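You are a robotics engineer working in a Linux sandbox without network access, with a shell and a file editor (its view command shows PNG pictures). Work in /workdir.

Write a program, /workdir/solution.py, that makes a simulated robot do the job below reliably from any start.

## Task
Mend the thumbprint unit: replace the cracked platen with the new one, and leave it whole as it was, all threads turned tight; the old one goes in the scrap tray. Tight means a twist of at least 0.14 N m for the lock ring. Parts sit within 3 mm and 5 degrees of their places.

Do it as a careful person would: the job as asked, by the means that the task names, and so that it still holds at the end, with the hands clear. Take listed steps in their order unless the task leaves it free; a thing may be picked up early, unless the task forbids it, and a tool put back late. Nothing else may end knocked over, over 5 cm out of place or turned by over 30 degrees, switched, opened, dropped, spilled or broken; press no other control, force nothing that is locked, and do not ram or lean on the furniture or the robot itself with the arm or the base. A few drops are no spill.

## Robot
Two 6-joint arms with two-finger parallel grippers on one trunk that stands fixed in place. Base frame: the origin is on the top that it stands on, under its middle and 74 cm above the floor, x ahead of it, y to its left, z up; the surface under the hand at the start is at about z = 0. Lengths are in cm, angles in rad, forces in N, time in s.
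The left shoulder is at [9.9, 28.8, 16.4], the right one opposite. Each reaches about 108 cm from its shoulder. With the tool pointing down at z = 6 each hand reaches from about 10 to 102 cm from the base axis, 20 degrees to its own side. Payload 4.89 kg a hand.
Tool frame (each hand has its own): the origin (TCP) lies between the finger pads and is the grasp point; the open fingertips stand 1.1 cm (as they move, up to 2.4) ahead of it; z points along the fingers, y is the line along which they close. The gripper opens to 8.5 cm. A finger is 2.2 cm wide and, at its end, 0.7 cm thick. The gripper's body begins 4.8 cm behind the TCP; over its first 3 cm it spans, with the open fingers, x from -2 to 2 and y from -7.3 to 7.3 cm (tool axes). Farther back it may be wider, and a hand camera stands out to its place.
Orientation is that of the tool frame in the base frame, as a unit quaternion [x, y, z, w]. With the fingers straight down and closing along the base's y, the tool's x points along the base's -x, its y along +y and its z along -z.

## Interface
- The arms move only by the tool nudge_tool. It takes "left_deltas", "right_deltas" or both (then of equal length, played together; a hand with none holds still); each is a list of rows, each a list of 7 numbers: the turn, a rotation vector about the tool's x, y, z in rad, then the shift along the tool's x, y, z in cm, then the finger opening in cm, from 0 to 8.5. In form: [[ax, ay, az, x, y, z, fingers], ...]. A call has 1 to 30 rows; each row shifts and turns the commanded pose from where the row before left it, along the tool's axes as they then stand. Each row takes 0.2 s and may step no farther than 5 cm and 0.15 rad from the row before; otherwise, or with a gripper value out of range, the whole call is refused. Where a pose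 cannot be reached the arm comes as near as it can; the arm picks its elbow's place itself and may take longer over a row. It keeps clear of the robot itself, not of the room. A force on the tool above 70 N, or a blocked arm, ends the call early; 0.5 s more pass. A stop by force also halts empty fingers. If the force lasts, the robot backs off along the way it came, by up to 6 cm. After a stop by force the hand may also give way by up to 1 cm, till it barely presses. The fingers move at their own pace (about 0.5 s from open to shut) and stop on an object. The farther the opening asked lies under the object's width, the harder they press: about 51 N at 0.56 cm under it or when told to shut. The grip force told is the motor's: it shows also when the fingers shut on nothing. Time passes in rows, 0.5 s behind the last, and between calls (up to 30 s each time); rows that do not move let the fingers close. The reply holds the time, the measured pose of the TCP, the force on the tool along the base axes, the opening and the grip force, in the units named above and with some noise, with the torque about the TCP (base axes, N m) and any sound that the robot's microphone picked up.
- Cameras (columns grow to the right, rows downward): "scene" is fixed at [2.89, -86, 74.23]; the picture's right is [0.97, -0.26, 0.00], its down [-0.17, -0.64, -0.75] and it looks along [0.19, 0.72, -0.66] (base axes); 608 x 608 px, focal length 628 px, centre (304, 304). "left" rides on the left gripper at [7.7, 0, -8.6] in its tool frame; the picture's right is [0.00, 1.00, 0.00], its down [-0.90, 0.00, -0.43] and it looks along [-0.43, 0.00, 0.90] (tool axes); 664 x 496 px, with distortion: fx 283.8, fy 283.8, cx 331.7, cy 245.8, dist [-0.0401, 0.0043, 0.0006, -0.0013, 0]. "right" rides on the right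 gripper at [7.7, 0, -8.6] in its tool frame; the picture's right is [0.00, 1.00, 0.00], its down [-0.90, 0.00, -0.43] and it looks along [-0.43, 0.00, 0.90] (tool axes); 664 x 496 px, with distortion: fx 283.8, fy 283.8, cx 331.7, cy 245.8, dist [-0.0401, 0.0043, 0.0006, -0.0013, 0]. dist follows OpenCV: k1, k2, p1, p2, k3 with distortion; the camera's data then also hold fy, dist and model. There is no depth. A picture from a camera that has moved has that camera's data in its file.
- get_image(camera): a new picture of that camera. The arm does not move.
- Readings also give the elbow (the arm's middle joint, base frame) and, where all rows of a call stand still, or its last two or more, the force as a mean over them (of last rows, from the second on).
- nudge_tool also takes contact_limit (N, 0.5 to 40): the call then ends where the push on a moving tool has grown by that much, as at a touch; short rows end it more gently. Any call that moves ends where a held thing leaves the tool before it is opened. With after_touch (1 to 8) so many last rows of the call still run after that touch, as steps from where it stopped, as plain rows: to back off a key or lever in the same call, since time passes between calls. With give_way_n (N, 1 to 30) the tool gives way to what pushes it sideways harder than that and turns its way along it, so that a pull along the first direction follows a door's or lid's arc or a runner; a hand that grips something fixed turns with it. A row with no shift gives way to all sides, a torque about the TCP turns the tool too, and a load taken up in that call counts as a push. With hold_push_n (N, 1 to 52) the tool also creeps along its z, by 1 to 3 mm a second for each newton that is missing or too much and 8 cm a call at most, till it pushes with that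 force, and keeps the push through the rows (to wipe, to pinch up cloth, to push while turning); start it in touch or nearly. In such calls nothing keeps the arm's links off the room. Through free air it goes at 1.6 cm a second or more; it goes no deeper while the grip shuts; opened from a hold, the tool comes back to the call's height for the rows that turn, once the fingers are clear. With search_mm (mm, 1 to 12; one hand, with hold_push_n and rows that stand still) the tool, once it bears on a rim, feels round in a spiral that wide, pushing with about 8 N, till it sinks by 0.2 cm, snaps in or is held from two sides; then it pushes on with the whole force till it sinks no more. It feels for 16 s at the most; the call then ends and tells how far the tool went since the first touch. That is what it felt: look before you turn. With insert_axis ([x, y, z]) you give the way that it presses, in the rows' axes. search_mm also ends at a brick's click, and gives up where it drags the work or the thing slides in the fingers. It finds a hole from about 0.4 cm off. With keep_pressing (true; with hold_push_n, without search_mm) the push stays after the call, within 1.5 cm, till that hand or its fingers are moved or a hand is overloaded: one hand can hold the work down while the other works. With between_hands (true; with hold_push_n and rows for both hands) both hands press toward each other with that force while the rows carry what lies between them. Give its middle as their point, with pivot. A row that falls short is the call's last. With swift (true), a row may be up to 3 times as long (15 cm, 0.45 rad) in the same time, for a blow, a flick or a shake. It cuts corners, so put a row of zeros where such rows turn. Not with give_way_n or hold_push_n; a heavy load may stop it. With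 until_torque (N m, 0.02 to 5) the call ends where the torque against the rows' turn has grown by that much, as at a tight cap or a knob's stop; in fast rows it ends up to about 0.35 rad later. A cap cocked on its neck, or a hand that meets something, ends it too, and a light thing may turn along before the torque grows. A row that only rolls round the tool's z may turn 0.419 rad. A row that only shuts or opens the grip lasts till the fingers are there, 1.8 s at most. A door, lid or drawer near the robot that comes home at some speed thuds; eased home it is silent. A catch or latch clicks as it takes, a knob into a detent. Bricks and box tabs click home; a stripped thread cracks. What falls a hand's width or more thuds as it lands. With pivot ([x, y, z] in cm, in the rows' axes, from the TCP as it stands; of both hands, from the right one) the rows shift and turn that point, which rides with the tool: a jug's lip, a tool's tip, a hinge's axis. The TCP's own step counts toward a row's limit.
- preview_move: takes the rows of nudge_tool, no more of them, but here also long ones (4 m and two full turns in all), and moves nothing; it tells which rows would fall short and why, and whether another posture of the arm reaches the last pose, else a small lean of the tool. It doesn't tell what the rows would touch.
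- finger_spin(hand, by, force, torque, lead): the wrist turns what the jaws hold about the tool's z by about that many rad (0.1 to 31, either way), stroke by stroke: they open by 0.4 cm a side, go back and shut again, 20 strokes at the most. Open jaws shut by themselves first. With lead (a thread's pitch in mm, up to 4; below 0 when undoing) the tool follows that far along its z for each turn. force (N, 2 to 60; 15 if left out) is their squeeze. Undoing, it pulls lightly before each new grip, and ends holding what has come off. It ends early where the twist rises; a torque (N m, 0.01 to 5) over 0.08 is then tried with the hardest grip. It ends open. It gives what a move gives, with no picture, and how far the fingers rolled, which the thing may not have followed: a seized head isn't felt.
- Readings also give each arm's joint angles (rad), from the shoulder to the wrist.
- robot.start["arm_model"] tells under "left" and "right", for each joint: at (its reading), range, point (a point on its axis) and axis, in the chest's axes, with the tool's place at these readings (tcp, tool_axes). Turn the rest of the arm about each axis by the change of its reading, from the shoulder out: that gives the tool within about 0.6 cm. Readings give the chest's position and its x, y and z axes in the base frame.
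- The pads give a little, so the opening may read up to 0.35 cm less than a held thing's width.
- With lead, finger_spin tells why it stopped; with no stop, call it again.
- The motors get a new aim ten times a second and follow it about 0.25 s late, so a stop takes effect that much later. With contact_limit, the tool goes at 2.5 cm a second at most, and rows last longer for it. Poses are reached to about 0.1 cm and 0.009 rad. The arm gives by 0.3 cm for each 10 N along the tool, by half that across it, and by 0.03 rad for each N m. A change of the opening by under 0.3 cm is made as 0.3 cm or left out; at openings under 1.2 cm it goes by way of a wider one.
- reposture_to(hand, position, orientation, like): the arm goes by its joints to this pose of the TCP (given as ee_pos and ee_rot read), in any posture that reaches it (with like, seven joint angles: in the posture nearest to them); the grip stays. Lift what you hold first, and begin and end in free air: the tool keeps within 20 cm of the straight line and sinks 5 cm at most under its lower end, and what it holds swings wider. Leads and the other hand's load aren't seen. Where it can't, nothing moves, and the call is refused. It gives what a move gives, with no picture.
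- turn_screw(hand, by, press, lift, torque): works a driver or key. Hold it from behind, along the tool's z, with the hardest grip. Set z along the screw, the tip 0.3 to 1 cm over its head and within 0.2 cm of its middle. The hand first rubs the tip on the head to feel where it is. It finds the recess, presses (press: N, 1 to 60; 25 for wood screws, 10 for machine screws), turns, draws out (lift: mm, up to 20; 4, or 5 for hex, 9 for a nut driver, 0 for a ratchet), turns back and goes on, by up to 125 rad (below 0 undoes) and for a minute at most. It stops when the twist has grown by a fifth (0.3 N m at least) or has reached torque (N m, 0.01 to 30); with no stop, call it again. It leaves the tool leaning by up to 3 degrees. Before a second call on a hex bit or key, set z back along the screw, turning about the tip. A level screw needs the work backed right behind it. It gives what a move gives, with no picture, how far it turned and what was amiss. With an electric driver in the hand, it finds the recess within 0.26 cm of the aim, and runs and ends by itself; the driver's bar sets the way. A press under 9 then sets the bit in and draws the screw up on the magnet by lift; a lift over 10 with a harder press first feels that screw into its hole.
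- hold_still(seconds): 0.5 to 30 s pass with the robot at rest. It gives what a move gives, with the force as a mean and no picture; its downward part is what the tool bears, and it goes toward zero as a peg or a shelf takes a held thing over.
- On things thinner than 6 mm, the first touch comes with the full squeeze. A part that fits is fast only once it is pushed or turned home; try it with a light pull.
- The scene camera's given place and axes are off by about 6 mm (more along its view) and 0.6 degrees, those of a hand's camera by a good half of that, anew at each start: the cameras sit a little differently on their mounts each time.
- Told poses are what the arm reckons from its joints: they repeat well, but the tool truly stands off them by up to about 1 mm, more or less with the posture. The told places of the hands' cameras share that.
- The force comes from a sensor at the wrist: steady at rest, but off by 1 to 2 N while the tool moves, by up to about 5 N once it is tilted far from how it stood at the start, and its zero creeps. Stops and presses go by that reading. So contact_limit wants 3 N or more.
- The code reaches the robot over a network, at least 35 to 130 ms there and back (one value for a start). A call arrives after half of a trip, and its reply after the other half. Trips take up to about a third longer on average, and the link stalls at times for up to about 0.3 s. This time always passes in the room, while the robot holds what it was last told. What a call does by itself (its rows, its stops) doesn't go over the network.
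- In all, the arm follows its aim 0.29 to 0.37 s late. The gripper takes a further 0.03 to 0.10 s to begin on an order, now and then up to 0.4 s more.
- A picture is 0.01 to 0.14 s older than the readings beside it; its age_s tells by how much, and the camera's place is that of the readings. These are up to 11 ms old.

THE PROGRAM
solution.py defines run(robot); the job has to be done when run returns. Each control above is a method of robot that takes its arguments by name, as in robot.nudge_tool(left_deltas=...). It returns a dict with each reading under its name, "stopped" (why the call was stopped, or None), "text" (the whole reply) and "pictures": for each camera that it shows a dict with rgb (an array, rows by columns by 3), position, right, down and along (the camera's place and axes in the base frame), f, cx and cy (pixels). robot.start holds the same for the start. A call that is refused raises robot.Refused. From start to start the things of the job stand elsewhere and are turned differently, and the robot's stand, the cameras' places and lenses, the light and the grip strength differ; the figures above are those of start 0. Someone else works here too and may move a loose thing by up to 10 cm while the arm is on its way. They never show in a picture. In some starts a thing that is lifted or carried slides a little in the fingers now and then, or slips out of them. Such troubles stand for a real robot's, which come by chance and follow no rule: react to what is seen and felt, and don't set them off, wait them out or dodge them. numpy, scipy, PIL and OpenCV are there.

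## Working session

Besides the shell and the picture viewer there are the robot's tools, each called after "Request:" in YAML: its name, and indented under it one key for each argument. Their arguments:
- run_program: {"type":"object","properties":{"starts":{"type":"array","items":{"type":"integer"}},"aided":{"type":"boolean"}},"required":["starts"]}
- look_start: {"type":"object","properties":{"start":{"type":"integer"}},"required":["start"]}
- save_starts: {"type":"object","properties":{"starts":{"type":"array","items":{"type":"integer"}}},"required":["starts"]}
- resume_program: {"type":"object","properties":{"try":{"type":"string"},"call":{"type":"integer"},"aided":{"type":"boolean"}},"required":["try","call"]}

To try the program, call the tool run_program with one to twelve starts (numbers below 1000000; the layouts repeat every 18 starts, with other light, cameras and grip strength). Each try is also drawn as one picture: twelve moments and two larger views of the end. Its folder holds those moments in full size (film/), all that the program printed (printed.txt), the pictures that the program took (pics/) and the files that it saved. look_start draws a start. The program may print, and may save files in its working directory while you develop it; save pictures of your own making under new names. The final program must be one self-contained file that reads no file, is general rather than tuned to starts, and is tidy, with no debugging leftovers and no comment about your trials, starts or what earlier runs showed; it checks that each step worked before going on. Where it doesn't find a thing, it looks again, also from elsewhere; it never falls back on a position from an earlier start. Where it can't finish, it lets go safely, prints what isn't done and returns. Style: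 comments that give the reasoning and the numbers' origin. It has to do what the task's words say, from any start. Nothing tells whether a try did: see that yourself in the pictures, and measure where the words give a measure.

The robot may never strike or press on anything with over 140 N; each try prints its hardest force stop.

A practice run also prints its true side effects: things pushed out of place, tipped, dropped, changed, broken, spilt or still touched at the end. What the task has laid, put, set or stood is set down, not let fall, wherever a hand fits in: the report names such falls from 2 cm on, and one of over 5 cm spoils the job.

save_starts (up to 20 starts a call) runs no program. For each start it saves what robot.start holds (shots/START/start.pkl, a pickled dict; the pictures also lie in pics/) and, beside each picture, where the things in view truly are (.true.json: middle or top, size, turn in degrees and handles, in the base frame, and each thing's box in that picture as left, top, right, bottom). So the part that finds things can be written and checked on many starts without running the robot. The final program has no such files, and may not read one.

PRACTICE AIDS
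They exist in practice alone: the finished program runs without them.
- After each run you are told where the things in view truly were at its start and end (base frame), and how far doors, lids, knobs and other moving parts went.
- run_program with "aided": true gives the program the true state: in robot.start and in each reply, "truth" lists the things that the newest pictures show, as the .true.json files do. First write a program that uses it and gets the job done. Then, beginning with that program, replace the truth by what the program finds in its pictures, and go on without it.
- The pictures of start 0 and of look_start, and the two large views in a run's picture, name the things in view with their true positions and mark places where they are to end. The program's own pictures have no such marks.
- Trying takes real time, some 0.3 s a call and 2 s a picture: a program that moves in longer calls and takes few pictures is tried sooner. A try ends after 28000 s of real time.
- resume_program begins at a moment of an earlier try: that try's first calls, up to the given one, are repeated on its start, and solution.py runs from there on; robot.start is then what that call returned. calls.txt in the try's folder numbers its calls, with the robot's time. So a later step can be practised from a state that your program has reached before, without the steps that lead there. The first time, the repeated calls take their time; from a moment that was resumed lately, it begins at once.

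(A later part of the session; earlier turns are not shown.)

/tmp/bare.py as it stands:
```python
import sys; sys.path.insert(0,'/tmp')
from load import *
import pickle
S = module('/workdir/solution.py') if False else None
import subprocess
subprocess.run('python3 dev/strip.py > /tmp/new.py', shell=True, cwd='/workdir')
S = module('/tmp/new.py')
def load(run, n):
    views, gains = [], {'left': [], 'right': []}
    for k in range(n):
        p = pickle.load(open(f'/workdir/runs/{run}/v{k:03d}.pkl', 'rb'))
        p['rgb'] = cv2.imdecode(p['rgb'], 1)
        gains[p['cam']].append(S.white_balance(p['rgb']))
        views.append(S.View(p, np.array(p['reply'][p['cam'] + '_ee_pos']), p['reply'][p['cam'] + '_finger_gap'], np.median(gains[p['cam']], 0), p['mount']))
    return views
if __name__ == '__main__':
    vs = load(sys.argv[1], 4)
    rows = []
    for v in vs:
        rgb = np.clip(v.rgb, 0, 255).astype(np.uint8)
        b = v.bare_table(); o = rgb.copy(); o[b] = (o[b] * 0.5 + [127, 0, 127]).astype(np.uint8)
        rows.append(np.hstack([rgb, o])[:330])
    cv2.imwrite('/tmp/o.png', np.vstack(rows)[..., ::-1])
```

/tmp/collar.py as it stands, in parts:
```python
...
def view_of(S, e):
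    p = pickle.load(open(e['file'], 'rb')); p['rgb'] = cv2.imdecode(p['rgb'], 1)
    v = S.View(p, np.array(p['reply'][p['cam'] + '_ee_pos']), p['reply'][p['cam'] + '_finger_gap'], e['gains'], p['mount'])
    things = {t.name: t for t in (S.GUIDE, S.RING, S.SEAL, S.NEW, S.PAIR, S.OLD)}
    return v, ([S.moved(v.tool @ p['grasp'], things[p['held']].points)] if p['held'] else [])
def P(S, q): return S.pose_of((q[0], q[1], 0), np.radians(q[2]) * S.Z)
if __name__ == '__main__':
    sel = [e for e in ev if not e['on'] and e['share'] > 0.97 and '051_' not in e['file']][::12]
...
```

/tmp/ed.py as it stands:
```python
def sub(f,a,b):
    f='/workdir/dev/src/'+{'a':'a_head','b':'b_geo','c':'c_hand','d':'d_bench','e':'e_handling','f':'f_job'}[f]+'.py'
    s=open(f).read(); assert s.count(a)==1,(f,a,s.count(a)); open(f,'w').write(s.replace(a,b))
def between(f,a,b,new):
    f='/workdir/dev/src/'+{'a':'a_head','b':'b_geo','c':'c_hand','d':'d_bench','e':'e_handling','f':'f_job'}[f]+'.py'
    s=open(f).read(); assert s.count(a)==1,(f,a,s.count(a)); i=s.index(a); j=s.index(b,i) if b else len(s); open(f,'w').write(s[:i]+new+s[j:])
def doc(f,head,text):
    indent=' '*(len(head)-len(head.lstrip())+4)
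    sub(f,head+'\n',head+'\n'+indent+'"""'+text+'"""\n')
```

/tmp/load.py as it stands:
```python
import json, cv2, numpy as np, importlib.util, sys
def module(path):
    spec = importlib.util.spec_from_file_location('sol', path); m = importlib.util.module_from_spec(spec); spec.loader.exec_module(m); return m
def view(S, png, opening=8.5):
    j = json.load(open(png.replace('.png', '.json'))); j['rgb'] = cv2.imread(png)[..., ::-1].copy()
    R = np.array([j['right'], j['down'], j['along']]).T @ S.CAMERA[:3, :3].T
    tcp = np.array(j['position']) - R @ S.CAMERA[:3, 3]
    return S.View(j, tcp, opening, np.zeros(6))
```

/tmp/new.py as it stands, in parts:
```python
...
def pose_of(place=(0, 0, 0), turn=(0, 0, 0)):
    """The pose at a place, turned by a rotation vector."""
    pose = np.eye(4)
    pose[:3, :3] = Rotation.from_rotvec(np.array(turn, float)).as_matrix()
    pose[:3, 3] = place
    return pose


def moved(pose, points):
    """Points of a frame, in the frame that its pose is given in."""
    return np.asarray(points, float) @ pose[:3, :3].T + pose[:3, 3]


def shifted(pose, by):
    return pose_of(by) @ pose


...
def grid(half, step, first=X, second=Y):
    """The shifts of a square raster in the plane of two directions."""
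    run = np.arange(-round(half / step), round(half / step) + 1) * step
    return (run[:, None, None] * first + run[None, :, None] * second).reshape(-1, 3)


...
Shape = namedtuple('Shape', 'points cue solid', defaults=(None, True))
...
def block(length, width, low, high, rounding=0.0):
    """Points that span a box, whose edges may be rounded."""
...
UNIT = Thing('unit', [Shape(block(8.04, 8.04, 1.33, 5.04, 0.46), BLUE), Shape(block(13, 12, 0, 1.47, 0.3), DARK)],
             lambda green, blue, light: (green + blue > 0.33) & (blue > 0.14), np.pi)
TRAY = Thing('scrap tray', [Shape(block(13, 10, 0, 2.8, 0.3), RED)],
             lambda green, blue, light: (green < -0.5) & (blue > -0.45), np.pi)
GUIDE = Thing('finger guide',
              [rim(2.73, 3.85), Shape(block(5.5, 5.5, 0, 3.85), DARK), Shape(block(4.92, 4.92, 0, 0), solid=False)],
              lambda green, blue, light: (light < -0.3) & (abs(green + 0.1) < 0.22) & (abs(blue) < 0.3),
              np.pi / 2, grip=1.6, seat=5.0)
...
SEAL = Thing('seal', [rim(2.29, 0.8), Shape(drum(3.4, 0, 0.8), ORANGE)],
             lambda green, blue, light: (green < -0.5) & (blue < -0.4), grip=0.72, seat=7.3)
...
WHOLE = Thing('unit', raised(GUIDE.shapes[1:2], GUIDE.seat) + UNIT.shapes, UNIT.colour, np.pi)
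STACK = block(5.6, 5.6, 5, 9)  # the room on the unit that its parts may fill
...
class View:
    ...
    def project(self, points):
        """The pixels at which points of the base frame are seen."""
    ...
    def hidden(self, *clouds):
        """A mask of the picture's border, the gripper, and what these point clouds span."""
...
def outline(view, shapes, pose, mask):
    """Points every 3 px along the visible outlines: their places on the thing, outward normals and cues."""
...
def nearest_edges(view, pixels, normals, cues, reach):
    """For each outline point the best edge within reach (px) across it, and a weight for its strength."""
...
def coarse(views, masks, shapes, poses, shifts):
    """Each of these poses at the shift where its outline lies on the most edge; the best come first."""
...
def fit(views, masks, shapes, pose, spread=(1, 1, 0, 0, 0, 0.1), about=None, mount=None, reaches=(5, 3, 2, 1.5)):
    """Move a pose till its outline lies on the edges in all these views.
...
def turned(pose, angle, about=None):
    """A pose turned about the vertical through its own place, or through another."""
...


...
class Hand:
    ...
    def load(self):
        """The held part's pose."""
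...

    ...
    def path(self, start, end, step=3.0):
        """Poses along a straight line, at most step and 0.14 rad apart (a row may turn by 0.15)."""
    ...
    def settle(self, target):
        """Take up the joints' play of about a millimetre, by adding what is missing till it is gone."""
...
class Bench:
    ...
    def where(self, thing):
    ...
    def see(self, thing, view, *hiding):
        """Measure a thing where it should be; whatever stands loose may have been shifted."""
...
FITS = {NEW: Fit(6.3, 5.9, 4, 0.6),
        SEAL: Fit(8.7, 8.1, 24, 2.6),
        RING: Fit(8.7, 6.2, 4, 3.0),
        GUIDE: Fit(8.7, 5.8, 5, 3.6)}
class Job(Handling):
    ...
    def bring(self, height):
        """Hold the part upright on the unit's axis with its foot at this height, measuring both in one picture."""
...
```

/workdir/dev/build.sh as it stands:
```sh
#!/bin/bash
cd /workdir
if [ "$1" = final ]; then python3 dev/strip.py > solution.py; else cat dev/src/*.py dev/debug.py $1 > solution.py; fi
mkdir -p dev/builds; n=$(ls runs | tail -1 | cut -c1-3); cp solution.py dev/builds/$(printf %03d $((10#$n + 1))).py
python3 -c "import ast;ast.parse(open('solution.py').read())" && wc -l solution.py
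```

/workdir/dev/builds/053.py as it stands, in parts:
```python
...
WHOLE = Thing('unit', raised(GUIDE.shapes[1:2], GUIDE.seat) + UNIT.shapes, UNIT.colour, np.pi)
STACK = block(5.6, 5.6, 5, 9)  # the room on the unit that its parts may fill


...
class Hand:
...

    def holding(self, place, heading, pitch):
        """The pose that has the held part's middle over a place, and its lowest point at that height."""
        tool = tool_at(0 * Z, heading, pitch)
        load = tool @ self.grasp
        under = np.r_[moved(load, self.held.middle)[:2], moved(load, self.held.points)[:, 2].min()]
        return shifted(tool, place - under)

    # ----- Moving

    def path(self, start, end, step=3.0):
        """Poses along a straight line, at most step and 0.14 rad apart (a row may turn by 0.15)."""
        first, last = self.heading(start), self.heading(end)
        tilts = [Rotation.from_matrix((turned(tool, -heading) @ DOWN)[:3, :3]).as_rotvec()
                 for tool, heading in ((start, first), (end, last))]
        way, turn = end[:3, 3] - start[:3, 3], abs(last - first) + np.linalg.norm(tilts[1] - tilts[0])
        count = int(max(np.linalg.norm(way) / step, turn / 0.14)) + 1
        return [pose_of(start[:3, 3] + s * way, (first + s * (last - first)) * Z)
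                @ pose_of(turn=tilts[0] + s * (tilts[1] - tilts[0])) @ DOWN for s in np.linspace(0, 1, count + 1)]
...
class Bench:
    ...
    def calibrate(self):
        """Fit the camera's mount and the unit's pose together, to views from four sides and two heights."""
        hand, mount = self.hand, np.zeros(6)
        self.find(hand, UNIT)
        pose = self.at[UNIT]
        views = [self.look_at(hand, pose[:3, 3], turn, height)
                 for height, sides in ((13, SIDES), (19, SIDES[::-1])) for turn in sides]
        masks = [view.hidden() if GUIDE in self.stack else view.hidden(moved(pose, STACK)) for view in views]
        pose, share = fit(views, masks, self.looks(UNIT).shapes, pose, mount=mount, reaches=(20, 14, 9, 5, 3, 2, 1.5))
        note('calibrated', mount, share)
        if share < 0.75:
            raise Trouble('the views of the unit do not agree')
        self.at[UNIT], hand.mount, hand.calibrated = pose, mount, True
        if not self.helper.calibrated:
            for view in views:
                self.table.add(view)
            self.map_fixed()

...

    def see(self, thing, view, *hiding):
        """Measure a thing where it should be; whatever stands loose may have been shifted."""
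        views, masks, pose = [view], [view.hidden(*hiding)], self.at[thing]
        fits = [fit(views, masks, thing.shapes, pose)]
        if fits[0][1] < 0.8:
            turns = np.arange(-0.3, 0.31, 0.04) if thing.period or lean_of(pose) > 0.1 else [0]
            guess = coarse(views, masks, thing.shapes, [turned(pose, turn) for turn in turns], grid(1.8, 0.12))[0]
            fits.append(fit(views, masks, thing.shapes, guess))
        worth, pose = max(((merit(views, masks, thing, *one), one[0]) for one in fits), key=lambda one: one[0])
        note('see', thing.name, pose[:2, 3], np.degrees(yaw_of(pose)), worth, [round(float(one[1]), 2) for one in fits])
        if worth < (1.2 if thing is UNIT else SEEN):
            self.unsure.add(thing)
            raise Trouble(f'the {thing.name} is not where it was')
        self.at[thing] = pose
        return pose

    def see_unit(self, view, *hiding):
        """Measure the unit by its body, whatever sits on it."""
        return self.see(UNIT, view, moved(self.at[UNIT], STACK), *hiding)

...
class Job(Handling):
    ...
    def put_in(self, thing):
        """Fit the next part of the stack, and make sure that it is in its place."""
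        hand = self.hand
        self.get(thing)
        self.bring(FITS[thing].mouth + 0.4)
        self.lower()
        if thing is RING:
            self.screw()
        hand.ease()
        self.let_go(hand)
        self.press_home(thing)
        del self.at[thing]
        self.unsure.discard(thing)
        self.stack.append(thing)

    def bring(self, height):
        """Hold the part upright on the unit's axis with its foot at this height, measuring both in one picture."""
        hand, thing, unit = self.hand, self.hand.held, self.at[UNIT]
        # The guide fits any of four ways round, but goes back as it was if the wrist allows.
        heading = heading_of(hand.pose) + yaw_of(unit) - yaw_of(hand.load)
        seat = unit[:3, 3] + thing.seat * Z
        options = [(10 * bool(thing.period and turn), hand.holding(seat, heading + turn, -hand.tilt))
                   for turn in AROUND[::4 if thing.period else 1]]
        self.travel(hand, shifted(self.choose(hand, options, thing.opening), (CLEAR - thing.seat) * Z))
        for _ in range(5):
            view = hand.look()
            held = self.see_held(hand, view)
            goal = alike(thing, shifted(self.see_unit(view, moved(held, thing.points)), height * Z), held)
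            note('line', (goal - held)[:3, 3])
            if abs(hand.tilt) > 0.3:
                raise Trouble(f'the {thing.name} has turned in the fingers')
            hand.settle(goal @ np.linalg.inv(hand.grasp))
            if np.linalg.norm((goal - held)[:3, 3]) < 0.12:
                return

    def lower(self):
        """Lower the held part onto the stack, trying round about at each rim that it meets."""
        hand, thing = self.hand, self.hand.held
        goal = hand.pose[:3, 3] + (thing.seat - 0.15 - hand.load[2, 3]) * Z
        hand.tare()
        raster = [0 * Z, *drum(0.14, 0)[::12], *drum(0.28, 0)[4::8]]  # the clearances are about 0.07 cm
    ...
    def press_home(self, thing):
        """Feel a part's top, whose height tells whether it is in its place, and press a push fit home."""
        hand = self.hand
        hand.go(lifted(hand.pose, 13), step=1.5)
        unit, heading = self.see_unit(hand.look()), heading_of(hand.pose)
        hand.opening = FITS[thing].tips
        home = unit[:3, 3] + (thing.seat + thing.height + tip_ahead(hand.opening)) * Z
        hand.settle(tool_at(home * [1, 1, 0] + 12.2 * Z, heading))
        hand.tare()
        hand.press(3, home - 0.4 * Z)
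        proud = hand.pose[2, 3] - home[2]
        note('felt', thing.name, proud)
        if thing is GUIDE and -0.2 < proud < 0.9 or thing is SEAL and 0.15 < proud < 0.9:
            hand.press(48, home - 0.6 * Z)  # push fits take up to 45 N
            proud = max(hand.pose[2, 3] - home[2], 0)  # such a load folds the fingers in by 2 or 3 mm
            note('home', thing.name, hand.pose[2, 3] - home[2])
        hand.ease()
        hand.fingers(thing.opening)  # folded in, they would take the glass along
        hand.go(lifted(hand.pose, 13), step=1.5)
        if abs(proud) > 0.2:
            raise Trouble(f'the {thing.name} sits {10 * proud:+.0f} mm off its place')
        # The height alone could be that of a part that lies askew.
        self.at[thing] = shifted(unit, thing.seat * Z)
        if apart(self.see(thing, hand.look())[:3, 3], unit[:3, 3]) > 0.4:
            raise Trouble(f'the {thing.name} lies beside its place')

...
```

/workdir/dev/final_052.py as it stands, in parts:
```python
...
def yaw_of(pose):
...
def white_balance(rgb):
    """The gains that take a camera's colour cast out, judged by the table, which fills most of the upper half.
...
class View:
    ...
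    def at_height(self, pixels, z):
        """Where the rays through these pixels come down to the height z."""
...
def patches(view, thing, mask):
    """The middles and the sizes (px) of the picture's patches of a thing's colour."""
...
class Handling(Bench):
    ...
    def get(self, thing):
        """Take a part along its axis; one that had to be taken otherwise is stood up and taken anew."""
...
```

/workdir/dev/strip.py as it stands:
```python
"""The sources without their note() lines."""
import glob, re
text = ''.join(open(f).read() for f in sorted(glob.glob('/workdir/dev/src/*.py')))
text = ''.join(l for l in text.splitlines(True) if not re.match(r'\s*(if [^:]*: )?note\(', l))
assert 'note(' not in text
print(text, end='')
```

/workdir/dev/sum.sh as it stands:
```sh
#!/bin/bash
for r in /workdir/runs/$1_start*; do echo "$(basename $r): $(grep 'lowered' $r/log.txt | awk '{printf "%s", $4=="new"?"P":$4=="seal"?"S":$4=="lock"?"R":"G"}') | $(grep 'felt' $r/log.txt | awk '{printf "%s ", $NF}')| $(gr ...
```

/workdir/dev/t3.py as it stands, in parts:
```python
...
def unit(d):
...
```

```bash
cd /workdir && python3 - <<'EOF'
import sys; sys.path.insert(0,'/tmp')
from ed import *
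sub('b', "STACK = block(5.6, 5.6, 5, 9)  # the room on the unit that its parts may fill\n",
 "COLLAR = Shape(block(4.75, 4.75, 5.5, 5.5), solid=False)  # the top of the steel plate that the guide fits over\n")
sub('d', '''    # ----- Moving

    def obstacles(''', '''    def parts(self):
        """The point clouds of the parts that no hand holds, which may hide some of the unit."""
        return [moved(self.where(thing), thing.points) for thing in (*self.stack, *self.at) if thing.grip]

    # ----- Moving

    def obstacles(''')
sub('d', "view.hidden(moved(pose, STACK)) for view in views]", "view.hidden(*self.parts()) for view in views]")
sub('d', '''    def see(self, thing, view, *hiding):
        """Measure a thing where it should be; whatever stands loose may have been shifted."""
        views, masks, pose = [view], [view.hidden(*hiding)], self.at[thing]
        fits = [fit(views, masks, thing.shapes, pose)]
''', '''    def see(self, thing, view, *hiding):
        """Measure a thing where it should be; whatever stands loose may have been shifted."""
        views, masks, pose = [view], [view.hidden(*hiding)], self.at[thing]
        # The shadow at the unit's foot can pass for its outline, 2 mm off; the collar's edge has none.
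        shapes = [COLLAR, *thing.shapes] if thing is UNIT else thing.shapes
        fits = [fit(views, masks, shapes, pose)]
''')
sub('d', '''            guess = coarse(views, masks, thing.shapes, [turned(pose, turn) for turn in turns], grid(1.8, 0.12))[0]
            fits.append(fit(views, masks, thing.shapes, guess))
''', '''            guess = coarse(views, masks, shapes, [turned(pose, turn) for turn in turns], grid(1.8, 0.12))[0]
            fits.append(fit(views, masks, shapes, guess))
''')
sub('d', "return self.see(UNIT, view, moved(self.at[UNIT], STACK), *hiding)", "return self.see(UNIT, view, *self.parts(), *hiding)")
sub('f', '''        self.bring(FITS[thing].mouth + 0.4)
        self.lower()
''', '''        self.lower(self.bring(FITS[thing].mouth + 0.4))
''')
sub('f', '''        """Hold the part upright on the unit's axis with its foot at this height, measuring both in one picture."""
''', '''        """Hold the part upright on the unit's axis with its foot at this height; returns the tool's pose for that.

        Both are measured in one picture, so that what is left of the camera's error cancels.
        """
''')
sub('f', '''            hand.settle(goal @ np.linalg.inv(hand.grasp))
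            if np.linalg.norm((goal - held)[:3, 3]) < 0.12:
                return

    def lower(self):
        """Lower the held part onto the stack, trying round about at each rim that it meets."""
        hand, thing = self.hand, self.hand.held
        goal = hand.pose[:3, 3] + (thing.seat - 0.15 - hand.load[2, 3]) * Z
''', '''            tool = goal @ np.linalg.inv(hand.grasp)
            hand.settle(tool)
            if np.linalg.norm((goal - held)[:3, 3]) < 0.12:
                break
        return tool

    def lower(self, tool):
        """Lower the held part from this pose of the tool onto the stack, trying round about at each rim it meets."""
        hand, thing = self.hand, self.hand.held
        goal = tool[:3, 3] + (thing.seat - 0.15 - (tool @ hand.grasp)[2, 3]) * Z
''')
sub('f', '''        if thing is GUIDE and -0.2 < proud < 0.9 or thing is SEAL and 0.15 < proud < 0.9:
''', '''        # The guide snaps on over its last millimetre; at 4 mm it rides on the collar's edge, and is not forced.
        if thing is GUIDE and -0.2 < proud < 0.3 or thing is SEAL and 0.15 < proud < 0.9:
''')
EOF
grep -n "STACK" dev/src/*.py dev/*.py | grep -v final_ | head; diff -r dev/old/src_052 dev/src | grep -c '^[<>]'; grep -n "self.at\[" dev/src/*.py | head -50
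```

```text
41
dev/src/d_bench.py:29:        return shifted(self.at[UNIT], thing.seat * Z) if thing in self.stack else self.at[thing]
dev/src/d_bench.py:147:            pose = self.at[thing]
dev/src/d_bench.py:153:                    self.at[thing] = alike(thing, seen, pose)
dev/src/d_bench.py:164:        pose = self.at[UNIT]
dev/src/d_bench.py:172:        self.at[UNIT], hand.mount, hand.calibrated = pose, mount, True
dev/src/d_bench.py:180:        hand, last, unit = self.hand, self.at[thing][:3, 3], self.at[UNIT][:3, 3]
dev/src/d_bench.py:182:        self.at[thing] = shifted(self.at[thing], -20 * Z)  # out of the obstacles' way till it is found
dev/src/d_bench.py:214:                self.at[OLD], self.at[SEAL] = self.at.pop(PAIR), seal
dev/src/d_bench.py:218:            self.at[thing] = alike(thing, pose, self.at[thing])
dev/src/d_bench.py:226:        views, masks, pose = [view], [view.hidden(*hiding)], self.at[thing]
dev/src/d_bench.py:239:        self.at[thing] = pose
dev/src/e_handling.py:23:            self.at[thing] = pose
dev/src/e_handling.py:38:        thing, self.at[hand.held], hand.held = hand.held, hand.load, None
dev/src/e_handling.py:46:        return known and self.at[thing][2, 3] < 0.3 and lean_of(self.at[thing]) < 0.1
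dev/src/e_handling.py:63:                if apart(self.at[other][:3, 3], moved(pose, thing.middle)) < other.radius + thing.radius + 1:
dev/src/e_handling.py:125:                self.close_on(thing, self.at[thing])
dev/src/e_handling.py:139:        cost = 8 - np.minimum(room, 8) + 0.2 * apart(cells, self.at[UNIT][:3, 3])  # the open hand is 7.3 cm a side
dev/src/e_handling.py:182:            self.at[thing] = pose_of(self.at[thing][:3, 3] * [1, 1, 0] + floor * Z, yaw_of(self.at[thing]) * Z)
dev/src/f_job.py:98:        spots = [(np.hypot(x, 2 * y), moved(self.at[TRAY], (x, y, 0.4))) for x in (0, -2, 2) for y in (0, -0.7, 0.7)]
dev/src/f_job.py:107:        return np.all(np.abs(moved(np.linalg.inv(self.at[TRAY]) @ self.at[OLD], OLD.middle)) < (6, 4.5, 2.8))
dev/src/f_job.py:121:        del self.at[thing]
dev/src/f_job.py:130:        hand, thing, unit = self.hand, self.hand.held, self.at[UNIT]
dev/src/f_job.py:193:        self.at[thing] = shifted(unit, thing.seat * Z)
dev/src/f_job.py:210:                (thing, self.at[thing]), hand.dropped = hand.dropped, None
```

```bash
cd /workdir && python3 - <<'EOF'
import sys; sys.path.insert(0,'/tmp')
from ed import *
sub('d', '''        return [moved(self.where(thing), thing.points) for thing in (*self.stack, *self.at) if thing.grip]
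''', '''        parts = [thing for thing in (*self.stack, *self.at) if thing not in (UNIT, TRAY)]
        return [moved(self.where(thing), thing.points) for thing in parts]
''')
EOF
dev/build.sh
```

```text
1668 solution.py
```

Request:
run_program:
  starts: [178,180,189,190,191,192,193,194,195,196,197,198]
  aided: true

```text
start 178: the program ran to its end; ended at 845 s after 700 calls; force stops 0; side effects: none; picture: runs/054_start178/film.png
truly, at the start (base frame, cm): thumbprint unit middle [31.8, -10.6, 3.2], turned -6.0 degrees; platen middle [13.0, -10.9, 1.6], turned 151.0 degrees; lock ring middle [31.8, -10.6, 7.0], turned -6.0 degrees; finger guide middle [31.8, -10.6, 6.9], turned -6.0 degrees; cracked platen middle [31.8, -10.6, 7.1], turned -6.0 degrees; scrap tray top [27.0, 19.0, 0.4], turned -90.0 degrees; leaflet middle [56.3, -41.5, 13.3], turned -92.0 degrees; scrap tray middle [27.0, 19.0, 1.4], turned -90.0 degrees
truly, at the end (base frame, cm): thumbprint unit middle [31.7, -10.7, 3.2], turned -6.0 degrees; platen middle [31.7, -10.6, 7.1], turned 148.0 degrees; platen seal middle [31.7, -10.7, 7.7], turned -108.0 degrees; lock ring middle [31.7, -10.7, 7.0], turned 65.0 degrees; finger guide middle [31.7, -10.7, 6.9], turned -6.0 degrees; cracked platen middle [27.3, 19.2, 1.8], turned -113.0 degrees; scrap tray top [27.0, 19.0, 0.4], turned -90.0 degrees; leaflet middle [56.3, -41.5, 13.3], turned -92.0 degrees; scrap tray middle [27.0, 19.0, 1.4], turned -90.0 degrees
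The unit is mended.
time 844.6 calls 700 pics 65

start 180: the program ran to its end; ended at 865 s after 706 calls; force stops 0; side effects: none; picture: runs/054_start180/film.png
truly, at the start (base frame, cm): thumbprint unit middle [15.6, 0.4, 3.2], turned -126.0 degrees; platen middle [24.9, -15.1, 1.6], turned -26.0 degrees; lock ring middle [15.6, 0.4, 7.0], turned -126.0 degrees; finger guide middle [15.6, 0.4, 6.9], turned -126.0 degrees; cracked platen middle [15.6, 0.4, 7.1], turned -126.0 degrees; scrap tray top [22.0, 29.0, 0.4], turned -90.0 degrees; leaflet middle [50.8, -33.1, 13.3], turned -89.0 degrees
truly, at the end (base frame, cm): thumbprint unit middle [15.5, 0.4, 3.2], turned -126.0 degrees; platen middle [15.5, 0.4, 7.1], turned -42.0 degrees; platen seal middle [15.5, 0.4, 7.7], turned 121.0 degrees; lock ring middle [15.5, 0.4, 7.0], turned -28.0 degrees; finger guide middle [15.5, 0.4, 6.9], turned -126.0 degrees; cracked platen middle [22.7, 29.7, 1.8], turned 47.0 degrees; scrap tray top [22.0, 29.0, 0.4], turned -90.0 degrees; leaflet middle [50.8, -33.1, 13.3], turned -89.0 degrees; scrap tray middle [22.0, 29.0, 1.4], turned -90.0 degrees
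The unit is mended.
time 865.2 calls 706 pics 65

start 189: the program ran to its end; ended at 915 s after 743 calls; force stops 0; side effects: none; picture: runs/054_start189/film.png
truly, at the start (base frame, cm): thumbprint unit middle [20.0, 2.5, 3.2], turned -152.0 degrees; platen middle [20.4, -27.5, 1.6], turned 141.0 degrees; finger guide middle [20.0, 2.5, 6.9], turned -152.0 degrees; cracked platen middle [20.0, 2.5, 7.1], turned -152.0 degrees; leaflet middle [50.2, -36.8, 13.3], turned -92.0 degrees; scrap tray middle [22.0, 24.0, 1.4], turned -90.0 degrees
truly, at the end (base frame, cm): thumbprint unit middle [19.9, 2.3, 3.2], turned -152.0 degrees; platen middle [19.9, 2.2, 7.1], turned 125.0 degrees; platen seal middle [19.9, 2.3, 7.7], turned 96.0 degrees; lock ring middle [19.9, 2.3, 7.0], turned -47.0 degrees; finger guide middle [19.9, 2.3, 6.9], turned -152.0 degrees; cracked platen middle [22.5, 22.0, 1.8], turned 7.0 degrees; scrap tray top [22.0, 24.0, 0.4], turned -90.0 degrees; leaflet middle [50.2, -36.8, 13.3], turned -92.0 degrees; scrap tray middle [22.0, 24.0, 1.4], turned -90.0 degrees
Trouble: the new platen is not where it was
The unit is mended.
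time 914.6 calls 743 pics 75

start 190: the program ran to its end; ended at 927 s after 728 calls; force stops 0; side effects: none; picture: runs/054_start190/film.png
truly, at the start (base frame, cm): thumbprint unit middle [15.3, 15.0, 3.2], turned 110.0 degrees; platen middle [4.5, 8.9, 1.6], turned -3.0 degrees; finger guide middle [15.3, 15.0, 6.9], turned 110.0 degrees; scrap tray middle [22.6, -11.3, 1.4], turned 135.0 degrees
truly, at the end (base frame, cm): thumbprint unit middle [15.2, 15.1, 3.2], turned 110.0 degrees; platen middle [15.1, 15.2, 7.1], turned 8.0 degrees; lock ring middle [15.2, 15.1, 7.0], turned 165.0 degrees; finger guide middle [15.2, 15.1, 6.9], turned 110.0 degrees; cracked platen middle [22.7, -11.6, 1.8], turned -51.0 degrees; scrap tray top [22.6, -11.3, 0.4], turned 135.0 degrees
The unit is mended.
time 926.7 calls 728 pics 66

start 191: the program ran to its end; ended at 917 s after 720 calls; force stops 0; side effects: none; picture: runs/054_start191/film.png
truly, at the start (base frame, cm): thumbprint unit middle [31.6, -13.3, 3.2], turned -69.0 degrees; platen middle [23.5, -36.3, 1.6], turned 110.0 degrees; finger guide middle [31.6, -13.3, 6.9], turned -69.0 degrees; cracked platen middle [31.6, -13.3, 7.1], turned -69.0 degrees; leaflet middle [53.7, -41.5, 13.3], turned -90.0 degrees
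truly, at the end (base frame, cm): thumbprint unit middle [31.5, -13.3, 3.2], turned -69.0 degrees; platen middle [31.5, -13.3, 7.1], turned 107.0 degrees; lock ring middle [31.5, -13.3, 7.0], turned 5.0 degrees; finger guide middle [31.5, -13.3, 6.9], turned -69.0 degrees; cracked platen middle [26.9, 19.0, 1.8], turned -113.0 degrees; scrap tray top [27.0, 19.0, 0.4], turned -90.0 degrees; leaflet middle [53.7, -41.5, 13.3], turned -90.0 degrees; scrap tray middle [27.0, 19.0, 1.4], turned -90.0 degrees
The unit is mended.
time 917.3 calls 720 pics 69

start 192: the program ran to its end; ended at 900 s after 767 calls; force stops 0; side effects: none; picture: runs/054_start192/film.png
truly, at the start (base frame, cm): thumbprint unit middle [13.4, 6.8, 3.2], turned -106.0 degrees; platen middle [28.7, 1.8, 1.6], turned 12.0 degrees; finger guide middle [13.4, 6.8, 6.9], turned -106.0 degrees; cracked platen middle [13.4, 6.8, 7.1], turned -106.0 degrees; scrap tray top [22.0, 29.0, 0.4], turned -90.0 degrees; leaflet middle [42.7, -32.8, 13.3], turned -77.0 degrees; scrap tray middle [22.0, 29.0, 1.4], turned -90.0 degrees
truly, at the end (base frame, cm): thumbprint unit middle [13.4, 6.7, 3.2], turned -106.0 degrees; platen middle [13.3, 6.7, 7.1], turned 15.0 degrees; platen seal middle [13.3, 6.7, 7.7], turned 141.0 degrees; finger guide middle [13.4, 6.7, 6.9], turned -106.0 degrees; cracked platen middle [21.3, 28.7, 1.8], turned 46.0 degrees; scrap tray top [22.0, 29.0, 0.4], turned -90.0 degrees; leaflet middle [42.7, -32.8, 13.3], turned -77.0 degrees; scrap tray middle [22.0, 29.0, 1.4], turned -90.0 degrees
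Trouble: the lock ring slipped out of the fingers
The unit is mended.
time 899.9 calls 767 pics 77

start 193: the program ran to its end; ended at 965 s after 734 calls; force stops 0; side effects: none; picture: runs/054_start193/film.png
truly, at the start (base frame, cm): thumbprint unit middle [20.7, 3.1, 3.2], turned -68.0 degrees; platen middle [31.8, -26.2, 1.6], turned -120.0 degrees; lock ring middle [20.7, 3.1, 7.0], turned -68.0 degrees; finger guide middle [20.7, 3.1, 6.9], turned -68.0 degrees; cracked platen middle [20.7, 3.1, 7.1], turned -68.0 degrees; leaflet middle [49.8, -34.1, 13.3], turned -84.0 degrees; scrap tray middle [32.0, 24.0, 1.4], turned -90.0 degrees
truly, at the end (base frame, cm): thumbprint unit middle [20.6, 2.9, 3.2], turned -68.0 degrees; platen seal middle [20.7, 2.9, 7.7], turned -180.0 degrees; lock ring middle [20.6, 2.9, 7.0], turned 9.0 degrees; cracked platen middle [31.7, 23.4, 1.8], turned -100.0 degrees; scrap tray top [32.0, 24.0, 0.4], turned -90.0 degrees; leaflet middle [49.8, -34.1, 13.3], turned -84.0 degrees; scrap tray middle [32.0, 24.0, 1.4], turned -90.0 degrees
Trouble: the lock ring is not where it was
The unit is mended.
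time 964.9 calls 734 pics 75

start 194: the program ran to its end; ended at 841 s after 699 calls; force stops 0; side effects: none; picture: runs/054_start194/film.png
truly, at the start (base frame, cm): thumbprint unit middle [14.7, -8.9, 3.2], turned -95.0 degrees; platen middle [27.7, -9.3, 1.6], turned 50.0 degrees; lock ring middle [14.7, -8.9, 7.0], turned -95.0 degrees; finger guide middle [14.7, -8.9, 6.9], turned -95.0 degrees; cracked platen middle [14.7, -8.9, 7.1], turned -95.0 degrees; scrap tray top [22.0, 14.0, 0.4], turned -90.0 degrees; leaflet middle [45.9, -43.6, 13.3], turned -104.0 degrees
truly, at the end (base frame, cm): thumbprint unit middle [14.6, -9.0, 3.2], turned -95.0 degrees; platen middle [14.5, -9.0, 7.1], turned 61.0 degrees; platen seal middle [14.5, -9.1, 7.7], turned 154.0 degrees; lock ring middle [14.6, -9.0, 7.0], turned -4.0 degrees; finger guide middle [14.6, -9.0, 6.9], turned -94.0 degrees; cracked platen middle [22.2, 14.3, 1.8], turned -125.0 degrees; scrap tray top [22.0, 14.0, 0.4], turned -90.0 degrees; leaflet middle [45.9, -43.6, 13.3], turned -104.0 degrees
The unit is mended.
time 841.1 calls 699 pics 66

start 195: the program ran to its end; ended at 1151 s after 1018 calls; force stops 0; side effects: none; picture: runs/054_start195/film.png
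truly, at the start (base frame, cm): thumbprint unit middle [22.5, 0.4, 3.2], turned -10.0 degrees; platen middle [15.4, -27.4, 1.6], turned 29.0 degrees; lock ring middle [22.5, 0.4, 7.0], turned -10.0 degrees; finger guide middle [22.5, 0.4, 6.9], turned -10.0 degrees; cracked platen middle [22.5, 0.4, 7.1], turned -10.0 degrees; scrap tray top [32.0, 24.0, 0.4], turned -90.0 degrees; leaflet middle [49.4, -32.2, 13.3], turned -104.0 degrees; scrap tray middle [32.0, 24.0, 1.4], turned -90.0 degrees
truly, at the end (base frame, cm): thumbprint unit middle [22.4, 0.3, 3.2], turned -10.0 degrees; platen middle [22.4, 0.2, 7.1], turned 24.0 degrees; platen seal middle [22.4, 0.3, 7.7], turned -122.0 degrees; lock ring middle [22.4, 0.3, 7.0], turned 85.0 degrees; finger guide middle [22.4, 0.3, 6.9], turned -10.0 degrees; cracked platen middle [32.5, 23.8, 1.8], turned -99.0 degrees; scrap tray top [32.0, 24.0, 0.4], turned -90.0 degrees; leaflet middle [49.4, -32.2, 13.3], turned -104.0 degrees; scrap tray middle [32.0, 24.0, 1.4], turned -90.0 degrees
Trouble: the views of the unit do not agree
Trouble: the views of the unit do not agree
Trouble: the views of the unit do not agree
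Trouble: the views of the unit do not agree
Trouble: the views of the unit do not agree
Trouble: the views of the unit do not agree
The unit is mended.
time 1150.5 calls 1018 pics 134

start 196: the program ran to its end; ended at 909 s after 675 calls; force stops 0; side effects: none; picture: runs/054_start196/film.png
truly, at the start (base frame, cm): thumbprint unit middle [31.8, -10.6, 3.2], turned -6.0 degrees; platen middle [13.0, -10.9, 1.6], turned 151.0 degrees; finger guide middle [31.8, -10.6, 6.9], turned -6.0 degrees; cracked platen middle [31.8, -10.6, 7.1], turned -6.0 degrees; scrap tray top [27.0, 19.0, 0.4], turned -90.0 degrees; leaflet middle [56.3, -41.5, 13.3], turned -92.0 degrees; scrap tray middle [27.0, 19.0, 1.4], turned -90.0 degrees
truly, at the end (base frame, cm): thumbprint unit middle [31.7, -10.7, 3.2], turned -6.0 degrees; platen middle [31.6, -10.7, 7.1], turned 151.0 degrees; platen seal middle [31.6, -10.7, 7.7], turned -96.0 degrees; lock ring middle [31.7, -10.7, 7.0], turned 75.0 degrees; finger guide middle [31.7, -10.7, 6.9], turned -6.0 degrees; cracked platen middle [27.5, 19.2, 1.8], turned -112.0 degrees; scrap tray top [27.0, 19.0, 0.4], turned -90.0 degrees; leaflet middle [56.3, -41.5, 13.3], turned -92.0 degrees; scrap tray middle [27.0, 19.0, 1.4], turned -90.0 degrees
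The unit is mended.
time 909.3 calls 675 pics 65

start 197: the program ran to its end; ended at 823 s after 667 calls; force stops 0; side effects: none; picture: runs/054_start197/film.png
truly, at the start (base frame, cm): thumbprint unit middle [19.3, 3.5, 3.2], turned -115.0 degrees; platen middle [35.9, -18.2, 1.6], turned 66.0 degrees; finger guide middle [19.3, 3.5, 6.9], turned -115.0 degrees; cracked platen middle [19.3, 3.5, 7.1], turned -115.0 degrees; scrap tray top [32.0, 24.0, 0.4], turned -90.0 degrees; leaflet middle [55.3, -37.3, 13.3], turned -96.0 degrees; scrap tray middle [32.0, 24.0, 1.4], turned -90.0 degrees
truly, at the end (base frame, cm): thumbprint unit middle [19.2, 3.4, 3.2], turned -115.0 degrees; platen middle [19.2, 3.4, 7.1], turned 69.0 degrees; lock ring middle [19.2, 3.4, 7.0], turned -21.0 degrees; finger guide middle [19.2, 3.4, 6.9], turned -115.0 degrees; cracked platen middle [32.4, 24.0, 1.8], turned -100.0 degrees; scrap tray top [32.0, 24.0, 0.4], turned -90.0 degrees; leaflet middle [55.3, -37.3, 13.3], turned -96.0 degrees; scrap tray middle [32.0, 24.0, 1.4], turned -90.0 degrees
The unit is mended.
time 823.3 calls 667 pics 65

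start 198: the program ran to its end; ended at 969 s after 794 calls; force stops 0; side effects: none; picture: runs/054_start198/film.png
truly, at the start (base frame, cm): thumbprint unit middle [15.6, 0.4, 3.2], turned -126.0 degrees; platen middle [24.9, -15.1, 1.6], turned -26.0 degrees; finger guide middle [15.6, 0.4, 6.9], turned -126.0 degrees; cracked platen middle [15.6, 0.4, 7.1], turned -126.0 degrees; scrap tray top [22.0, 29.0, 0.4], turned -90.0 degrees; leaflet middle [50.8, -33.1, 13.3], turned -89.0 degrees; scrap tray middle [22.0, 29.0, 1.4], turned -90.0 degrees
truly, at the end (base frame, cm): thumbprint unit middle [15.5, 0.2, 3.2], turned -126.0 degrees; platen seal middle [15.6, 0.2, 7.7], turned 106.0 degrees; finger guide middle [15.5, 0.2, 6.9], turned -126.0 degrees; cracked platen middle [22.9, 29.9, 1.8], turned 48.0 degrees; scrap tray top [22.0, 29.0, 0.4], turned -90.0 degrees; leaflet middle [50.8, -33.1, 13.3], turned -89.0 degrees; scrap tray middle [22.0, 29.0, 1.4], turned -90.0 degrees
Trouble: the seal slipped out of the fingers
The unit is mended.
time 969.1 calls 794 pics 76
```

```bash
cd /workdir && dev/sum.sh 054; grep -E "calibrated|find unit|see unit" runs/054_start195/log.txt | head -40; grep -h calibrated runs/0[3-5]*/log.txt | awk '{print $NF}' | sort -n | uniq -c | tr -s ' ' | tr '\n' ';'; python3 - <<'EOF'
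import sys; sys.path.insert(0,'/tmp')
from bare import *
vs = load('054_start195', 13)
P = S.pose_of((22.5, 0.4, 0), np.radians(-10) * S.Z)
import re
l = [l for l in open('/workdir/runs/054_start195/log.txt') if 'calibrated' in l][0]
mount = np.zeros(6); views = vs[5:13]; masks = [v.hidden() for v in views]
P, share = S.fit(views, masks, S.WHOLE.shapes, P, mount=mount, reaches=(20, 14, 9, 5, 3, 2, 1.5)); print(mount, share, P[:3, 3])
ims = []
for v, m in zip(views, masks):
    pts, n, cues = S.outline(v, S.WHOLE.shapes, P, m); px = v.project(S.moved(P, pts)); ed, sure = S.nearest_edges(v, px, n, cues, 1.5)
    ok = (abs(((ed - px) * n).sum(1)) < 1) & (sure > .25)
    c = v.project(S.moved(P, 3 * S.Z)).astype(int); o = cv2.resize(np.clip(v.rgb, 0, 255).astype(np.uint8)[c[1] - 105:c[1] + 105, c[0] - 105:c[0] + 105], None, fx=1.8, fy=1.8)
    for q, g, s in zip((px - c + 105) * 1.8, ok, sure): cv2.circle(o, (int(q[0]), int(q[1])), 1, (0, 255, 0) if g else (255, 0, 0) if s > .25 else (255, 255, 0), -1)
    ims.append(o); print(ok.mean().round(2), (sure > .25).mean().round(2), np.median(v.rgb[:250, :, 1]))
cv2.imwrite('/tmp/o.png', np.vstack([np.hstack(ims[:4]), np.hstack(ims[4:])])[..., ::-1])
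EOF
```

```text
054_start178: PSRRG | -0.01 -0.01 -0.08 0.09 | -0.08 | 0.25 | pulls 7 | pop snap 
054_start180: PSRG | 0.01 -0.01 -0.07 0.1 | -0.34 | 0.24 | pulls 7 | pop snap 
054_start189: PSRG | 0.0 -0.06 -0.07 0.08 | -0.09 | 0.23 | pulls 8 | pop snap 
054_start190: PSRRRRG | 0.05 -0.01 -0.03 0.11 | -0.06 | 0.25 | pulls 8 | pop snap 
054_start191: PSRRG | 0.01 -0.03 -0.06 0.08 | -0.53 | 0.23 | pulls 9 | pop snap 
054_start192: PSRG | 0.06 0.04 -0.02 0.13 | -0.12 | 0.24 | pulls 9 | pop snap 
054_start193: PSRG | 0.04 -0.0 -0.06 0.11 | -0.07 | 0.23 | pulls 8 | pop snap 
054_start194: PSRG | -0.02 -0.07 -0.11 0.03 | -0.15 | 0.24 | pulls 8 | pop snap 
054_start195: PSRG | 0.07 0.02 -0.01 0.12 | -0.04 | 0.23 | pulls 9 | pop snap 
054_start196: PSRG | 0.02 -0.02 -0.09 0.1 | -0.61 | 0.23 | pulls 8 | pop snap 
054_start197: PSRG | 0.01 0.01 -0.07 0.08 | -0.09 | 0.24 | pulls 8 | pop snap 
054_start198: PSRRRG | 0.02 -0.03 -0.08 0.08 | -0.1 | 0.23 | pulls 9 | pop snap 
  24.4 c17 find unit [21.99  0.4 ] 81.07 0.58
  59.2 c56 calibrated [-0.03 -0.11  0.4  -0.    0.01  0.  ] 0.64
  65.2 c61 find unit [22.04  0.39] 80.96 0.58
 100.2 c100 calibrated [-0.04 -0.1   0.4  -0.    0.01  0.  ] 0.65
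 106.1 c105 find unit [22.    0.36] 80.42 0.55
 141.0 c144 calibrated [-0.05 -0.13  0.41 -0.    0.01  0.  ] 0.63
 147.1 c149 find unit [22.04  0.37] 80.66 0.51
 181.8 c188 calibrated [-0.05 -0.11  0.41 -0.    0.01  0.  ] 0.66
 187.8 c193 find unit [21.98  0.39] 80.4 0.53
 222.6 c232 calibrated [-0.04 -0.1   0.4  -0.    0.01  0.  ] 0.64
 228.6 c237 find unit [23.95  0.49] 80.39 0.48
 263.7 c276 calibrated [ 0.57  0.35 -1.76  0.   -0.01 -0.01] 0.38
 269.6 c281 find unit [22.49  0.18] 170.31 0.79
 304.6 c320 calibrated [-0.06 -0.09  0.4  -0.    0.01  0.  ] 0.93
 310.6 c325 find unit [22.43  0.41] 170.25 0.88
 345.5 c364 calibrated [-0.1  -0.1   0.39 -0.    0.01  0.  ] 0.93
 347.8 c368 see unit [22.45  0.43] 170.55 1.89 [0.98]
 383.7 c394 see unit [22.43  0.4 ] 170.51 1.85 [0.99]
 393.0 c403 see unit [22.43  0.4 ] 170.54 1.83 [0.99]
 419.8 c422 see unit [22.43  0.38] 170.41 1.83 [0.99]
 439.4 c436 see unit [22.39  0.34] 170.39 1.79 [0.97]
 455.5 c447 see unit [22.39  0.34] 170.4 1.8 [0.99]
 487.6 c468 see unit [22.39  0.34] 170.41 1.74 [0.98]
 625.7 c559 see unit [22.37  0.34] 170.33 1.48 [0.88]
 627.7 c561 see unit [22.39  0.34] 170.32 1.6 [0.87]
 649.0 c581 see unit [22.39  0.34] 170.36 1.59 [0.89]
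 692.5 c621 see unit [22.39  0.35] 170.33 1.55 [0.86]
 697.4 c626 see unit [22.37  0.37] 170.31 1.59 [0.89]
 730.1 c656 see unit [22.4   0.35] 170.38 1.62 [0.89]
 781.9 c702 see unit [22.38  0.33] 170.38 1.59 [0.91]
 786.8 c707 see unit [22.38  0.34] 170.39 1.6 [0.91]
 833.8 c751 see unit [22.41  0.34] 170.38 1.8 [0.99]
 876.8 c785 see unit [22.4   0.33] 170.35 1.81 [0.99]
 919.0 c818 see unit [22.4   0.31] 170.31 1.81 [0.99]
 962.9 c853 see unit [22.4   0.31] 170.31 1.82 [0.99]
 999.2 c883 see unit [22.38  0.32] 170.28 1.73 [0.86]
1043.2 c922 see unit [22.32  0.33] 170.31 1.65 [0.79, 0.79]
1049.0 c927 see unit [22.38  0.31] 170.39 1.8 [0.91]
1053.7 c932 see unit [22.35  0.34] 170.38 1.72 [0.84]
1057.3 c936 see unit [22.35  0.32] 170.34 1.67 [0.78, 0.78]
 1 0.38; 1 0.63; 2 0.64; 1 0.65; 1 0.66; 1 0.8; 1 0.82; 1 0.83; 1 0.84; 2 0.85; 1 0.86; 10 0.87; 6 0.88; 8 0.89; 5 0.9; 6 0.91; 5 0.92; 13 0.93; 10 0.94; 7 0.95; 10 0.96; 20 0.97; 23 0.98; 3 0.99;[-0.04499026 -0.12724915  0.40312919 -0.00219867  0.00715885  0.0038451 ] 0.9151907356948229 [22.44636027  0.4398153   0.        ]
0.88 0.92 166.76773
0.79 0.86 149.59637
0.95 0.99 165.56891
0.99 1.0 187.7591
0.98 1.0 173.72502
0.94 0.98 166.64603
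0.85 0.91 164.91165
0.92 0.95 170.82005
```

View /tmp/o.png

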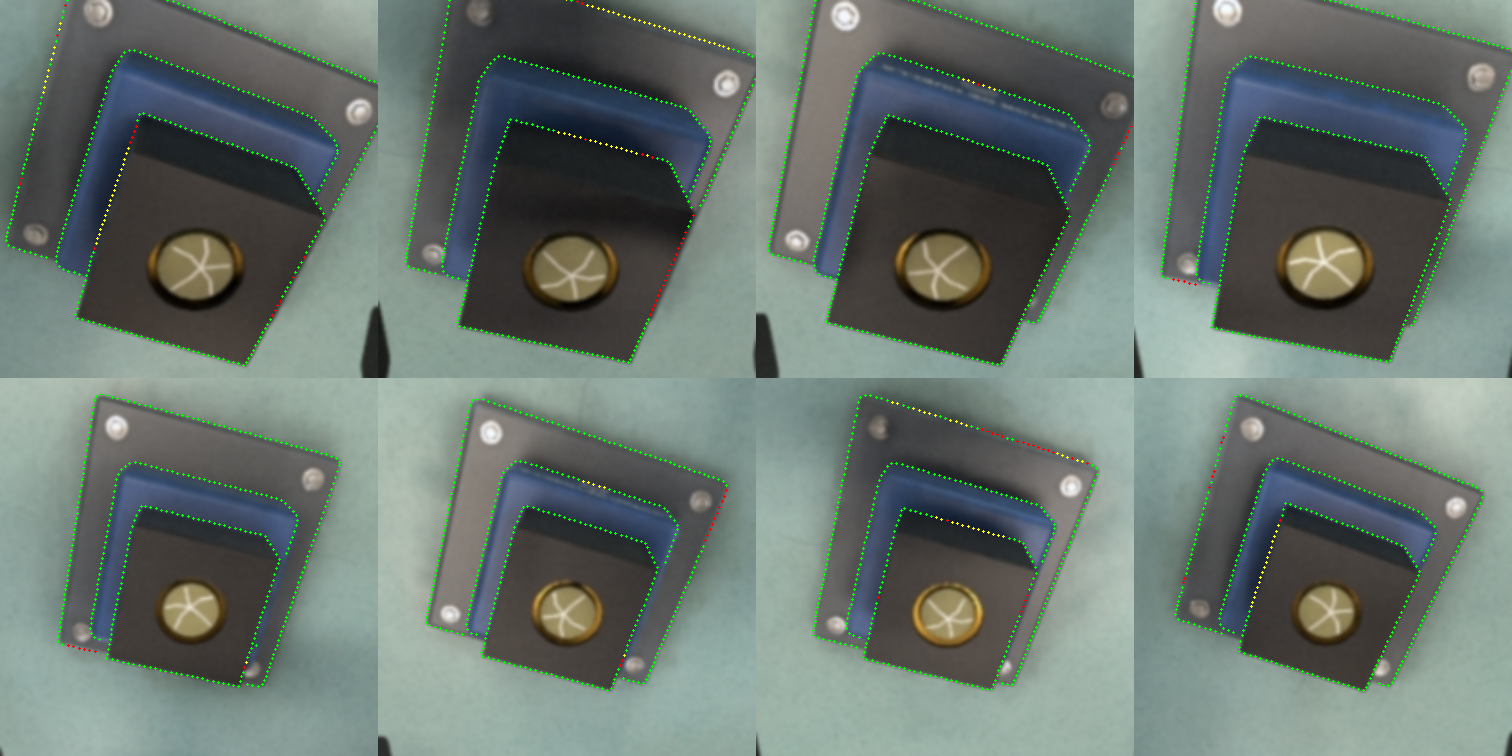

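```bash
cd /workdir && cat > /tmp/finds.py <<'EOF'
import sys; sys.path.insert(0,'/tmp')
from load import *
import re, glob, pickle, os
S = module('/workdir/dev/final_052.py')
ev = []
for d in sorted(glob.glob('/workdir/runs/03[3-6]_*') + glob.glob('/workdir/runs/04[89]_*') + glob.glob('/workdir/runs/05[134]_*')):
    if not os.path.exists(d + '/v012.pkl'): continue
    gains = {'left': [], 'right': []}; step = ''; e = None
    for l in open(d + '/log.txt'):
        if 'STEP' in l: step = l.split('STEP')[1].strip()
        m = re.search(r'   v(\d\d\d) ', l)
        if m:
            k = int(m.group(1)); p = pickle.load(open(f'{d}/v{k:03d}.pkl', 'rb'))
            gains[p['cam']].append(S.white_balance(cv2.imdecode(p['rgb'], 1)))
            t = {x['name']: x for x in p['truth'] or [] if 'centre' in x}
            e = None
            if 'thumbprint unit' in t:
                u = t['thumbprint unit']; g = t.get('finger guide')
                e = dict(file=f'{d}/v{k:03d}.pkl', gains=np.median(gains[p['cam']], 0), true=(*u['centre'][:2], u['yaw']), step=step, whole=step in ('find the things', 'measure the unit'))
                if step == 'find the things' and k in (2, 3): ev.append(e)
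        if 'find unit' in l and e and (not ev or ev[-1] is not e): ev.append(e)
pickle.dump(ev, open('/tmp/ev2.pkl', 'wb')); print(len(ev), sum(e['whole'] for e in ev))
EOF
python3 /tmp/finds.py
cat > /tmp/var3.py <<'EOF'
import os; os.environ['OMP_NUM_THREADS']='1'; os.environ['OPENBLAS_NUM_THREADS']='1'
import sys; sys.path.insert(0,'/tmp')
from collar import *
from multiprocessing import Pool
cv2.setNumThreads(1)
ev = pickle.load(open('/tmp/ev2.pkl', 'rb'))
def one(e):
    view, held = view_of(S, e); thing = S.WHOLE if e['whole'] else S.UNIT; mask = view.hidden(*held); Z = S.Z
    best = None
    for centre, size in S.patches(view, thing, mask):
        middle = view.at_height(centre, 0.6 * thing.height)[0]
        distance = np.linalg.norm(middle - view.camera[:3, 3]); pixel = distance / view.focal[0]
        if distance > 75 or not 0.22 * thing.width < size * pixel < 1.8 * thing.width or np.hypot(*(middle[:2] - e['true'][:2])) > 7: continue
        if best and best[0] > size: continue
        poses = [S.pose_of(middle * [1, 1, 0], yaw * Z) for yaw in np.arange(0, thing.period, np.pi / 24)]
        shifts = S.grid(0.5 + 0.2 * thing.width, max(2.5 * pixel, 0.03 * thing.width))
        gs = S.coarse([view], [mask], thing.shapes, poses, shifts)[:4]
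        out = []
        for g in gs + [gs[0] @ S.pose_of(turn=np.pi / 2 * Z)]:
            q, share = S.fit([view], [mask], thing.shapes, g, (1, 1, 0.4, 0, 0, 0.1))
            out.append((share, np.hypot(*(q[:2, 3] - e['true'][:2])), abs((np.degrees(S.yaw_of(q)) - e['true'][2] + 90) % 180 - 90)))
        best = size, out
    return best[1] if best else [(0, 99, 99)] * 5
if __name__ == '__main__':
    with Pool(2) as p: r = np.array(p.map(one, ev, 10))
    np.save('/tmp/var3.npy', r)
    for name, cols in (('now', [0]), ('twin', [0, 4]), ('top2', [0, 1]), ('top3', [0, 1, 2]), ('top4', [0, 1, 2, 3]), ('all', [0, 1, 2, 3, 4])):
        x = r[:, cols]; x = x[np.arange(len(x)), x[:, :, 0].argmax(1)]; ok = x[:, 0] > 0.45
        print(f'{name:5} n {len(x)} missed {(~ok).sum()} wrong yaw {(ok & (x[:, 2] > 10)).sum()} off>1.2 {(ok & (x[:, 1] > 1.2)).sum()} share pct', np.percentile(x[ok, 0], [0, 1, 5, 50]).round(2))
    x = r[np.arange(len(r)), r[:, :, 0].argmax(1)]
    for e, a, b in zip(ev, x, r):
        if a[0] < 0.45 or a[2] > 10 or a[1] > 1.2: print(e['file'][14:], e['step'], b.round(1).tolist())
EOF
time python3 /tmp/var3.py
```

```text
523 328
now   n 523 missed 0 wrong yaw 7 off>1.2 1 share pct [0.45 0.58 0.79 0.94]
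twin  n 523 missed 0 wrong yaw 3 off>1.2 0 share pct [0.49 0.6  0.79 0.94]
top2  n 523 missed 0 wrong yaw 0 off>1.2 0 share pct [0.66 0.7  0.8  0.94]
top3  n 523 missed 0 wrong yaw 0 off>1.2 0 share pct [0.66 0.7  0.8  0.94]
top4  n 523 missed 0 wrong yaw 0 off>1.2 0 share pct [0.66 0.7  0.8  0.94]
all   n 523 missed 0 wrong yaw 0 off>1.2 0 share pct [0.66 0.7  0.8  0.94]
real	1m38.088s
user	3m9.758s
sys	0m2.678s
```

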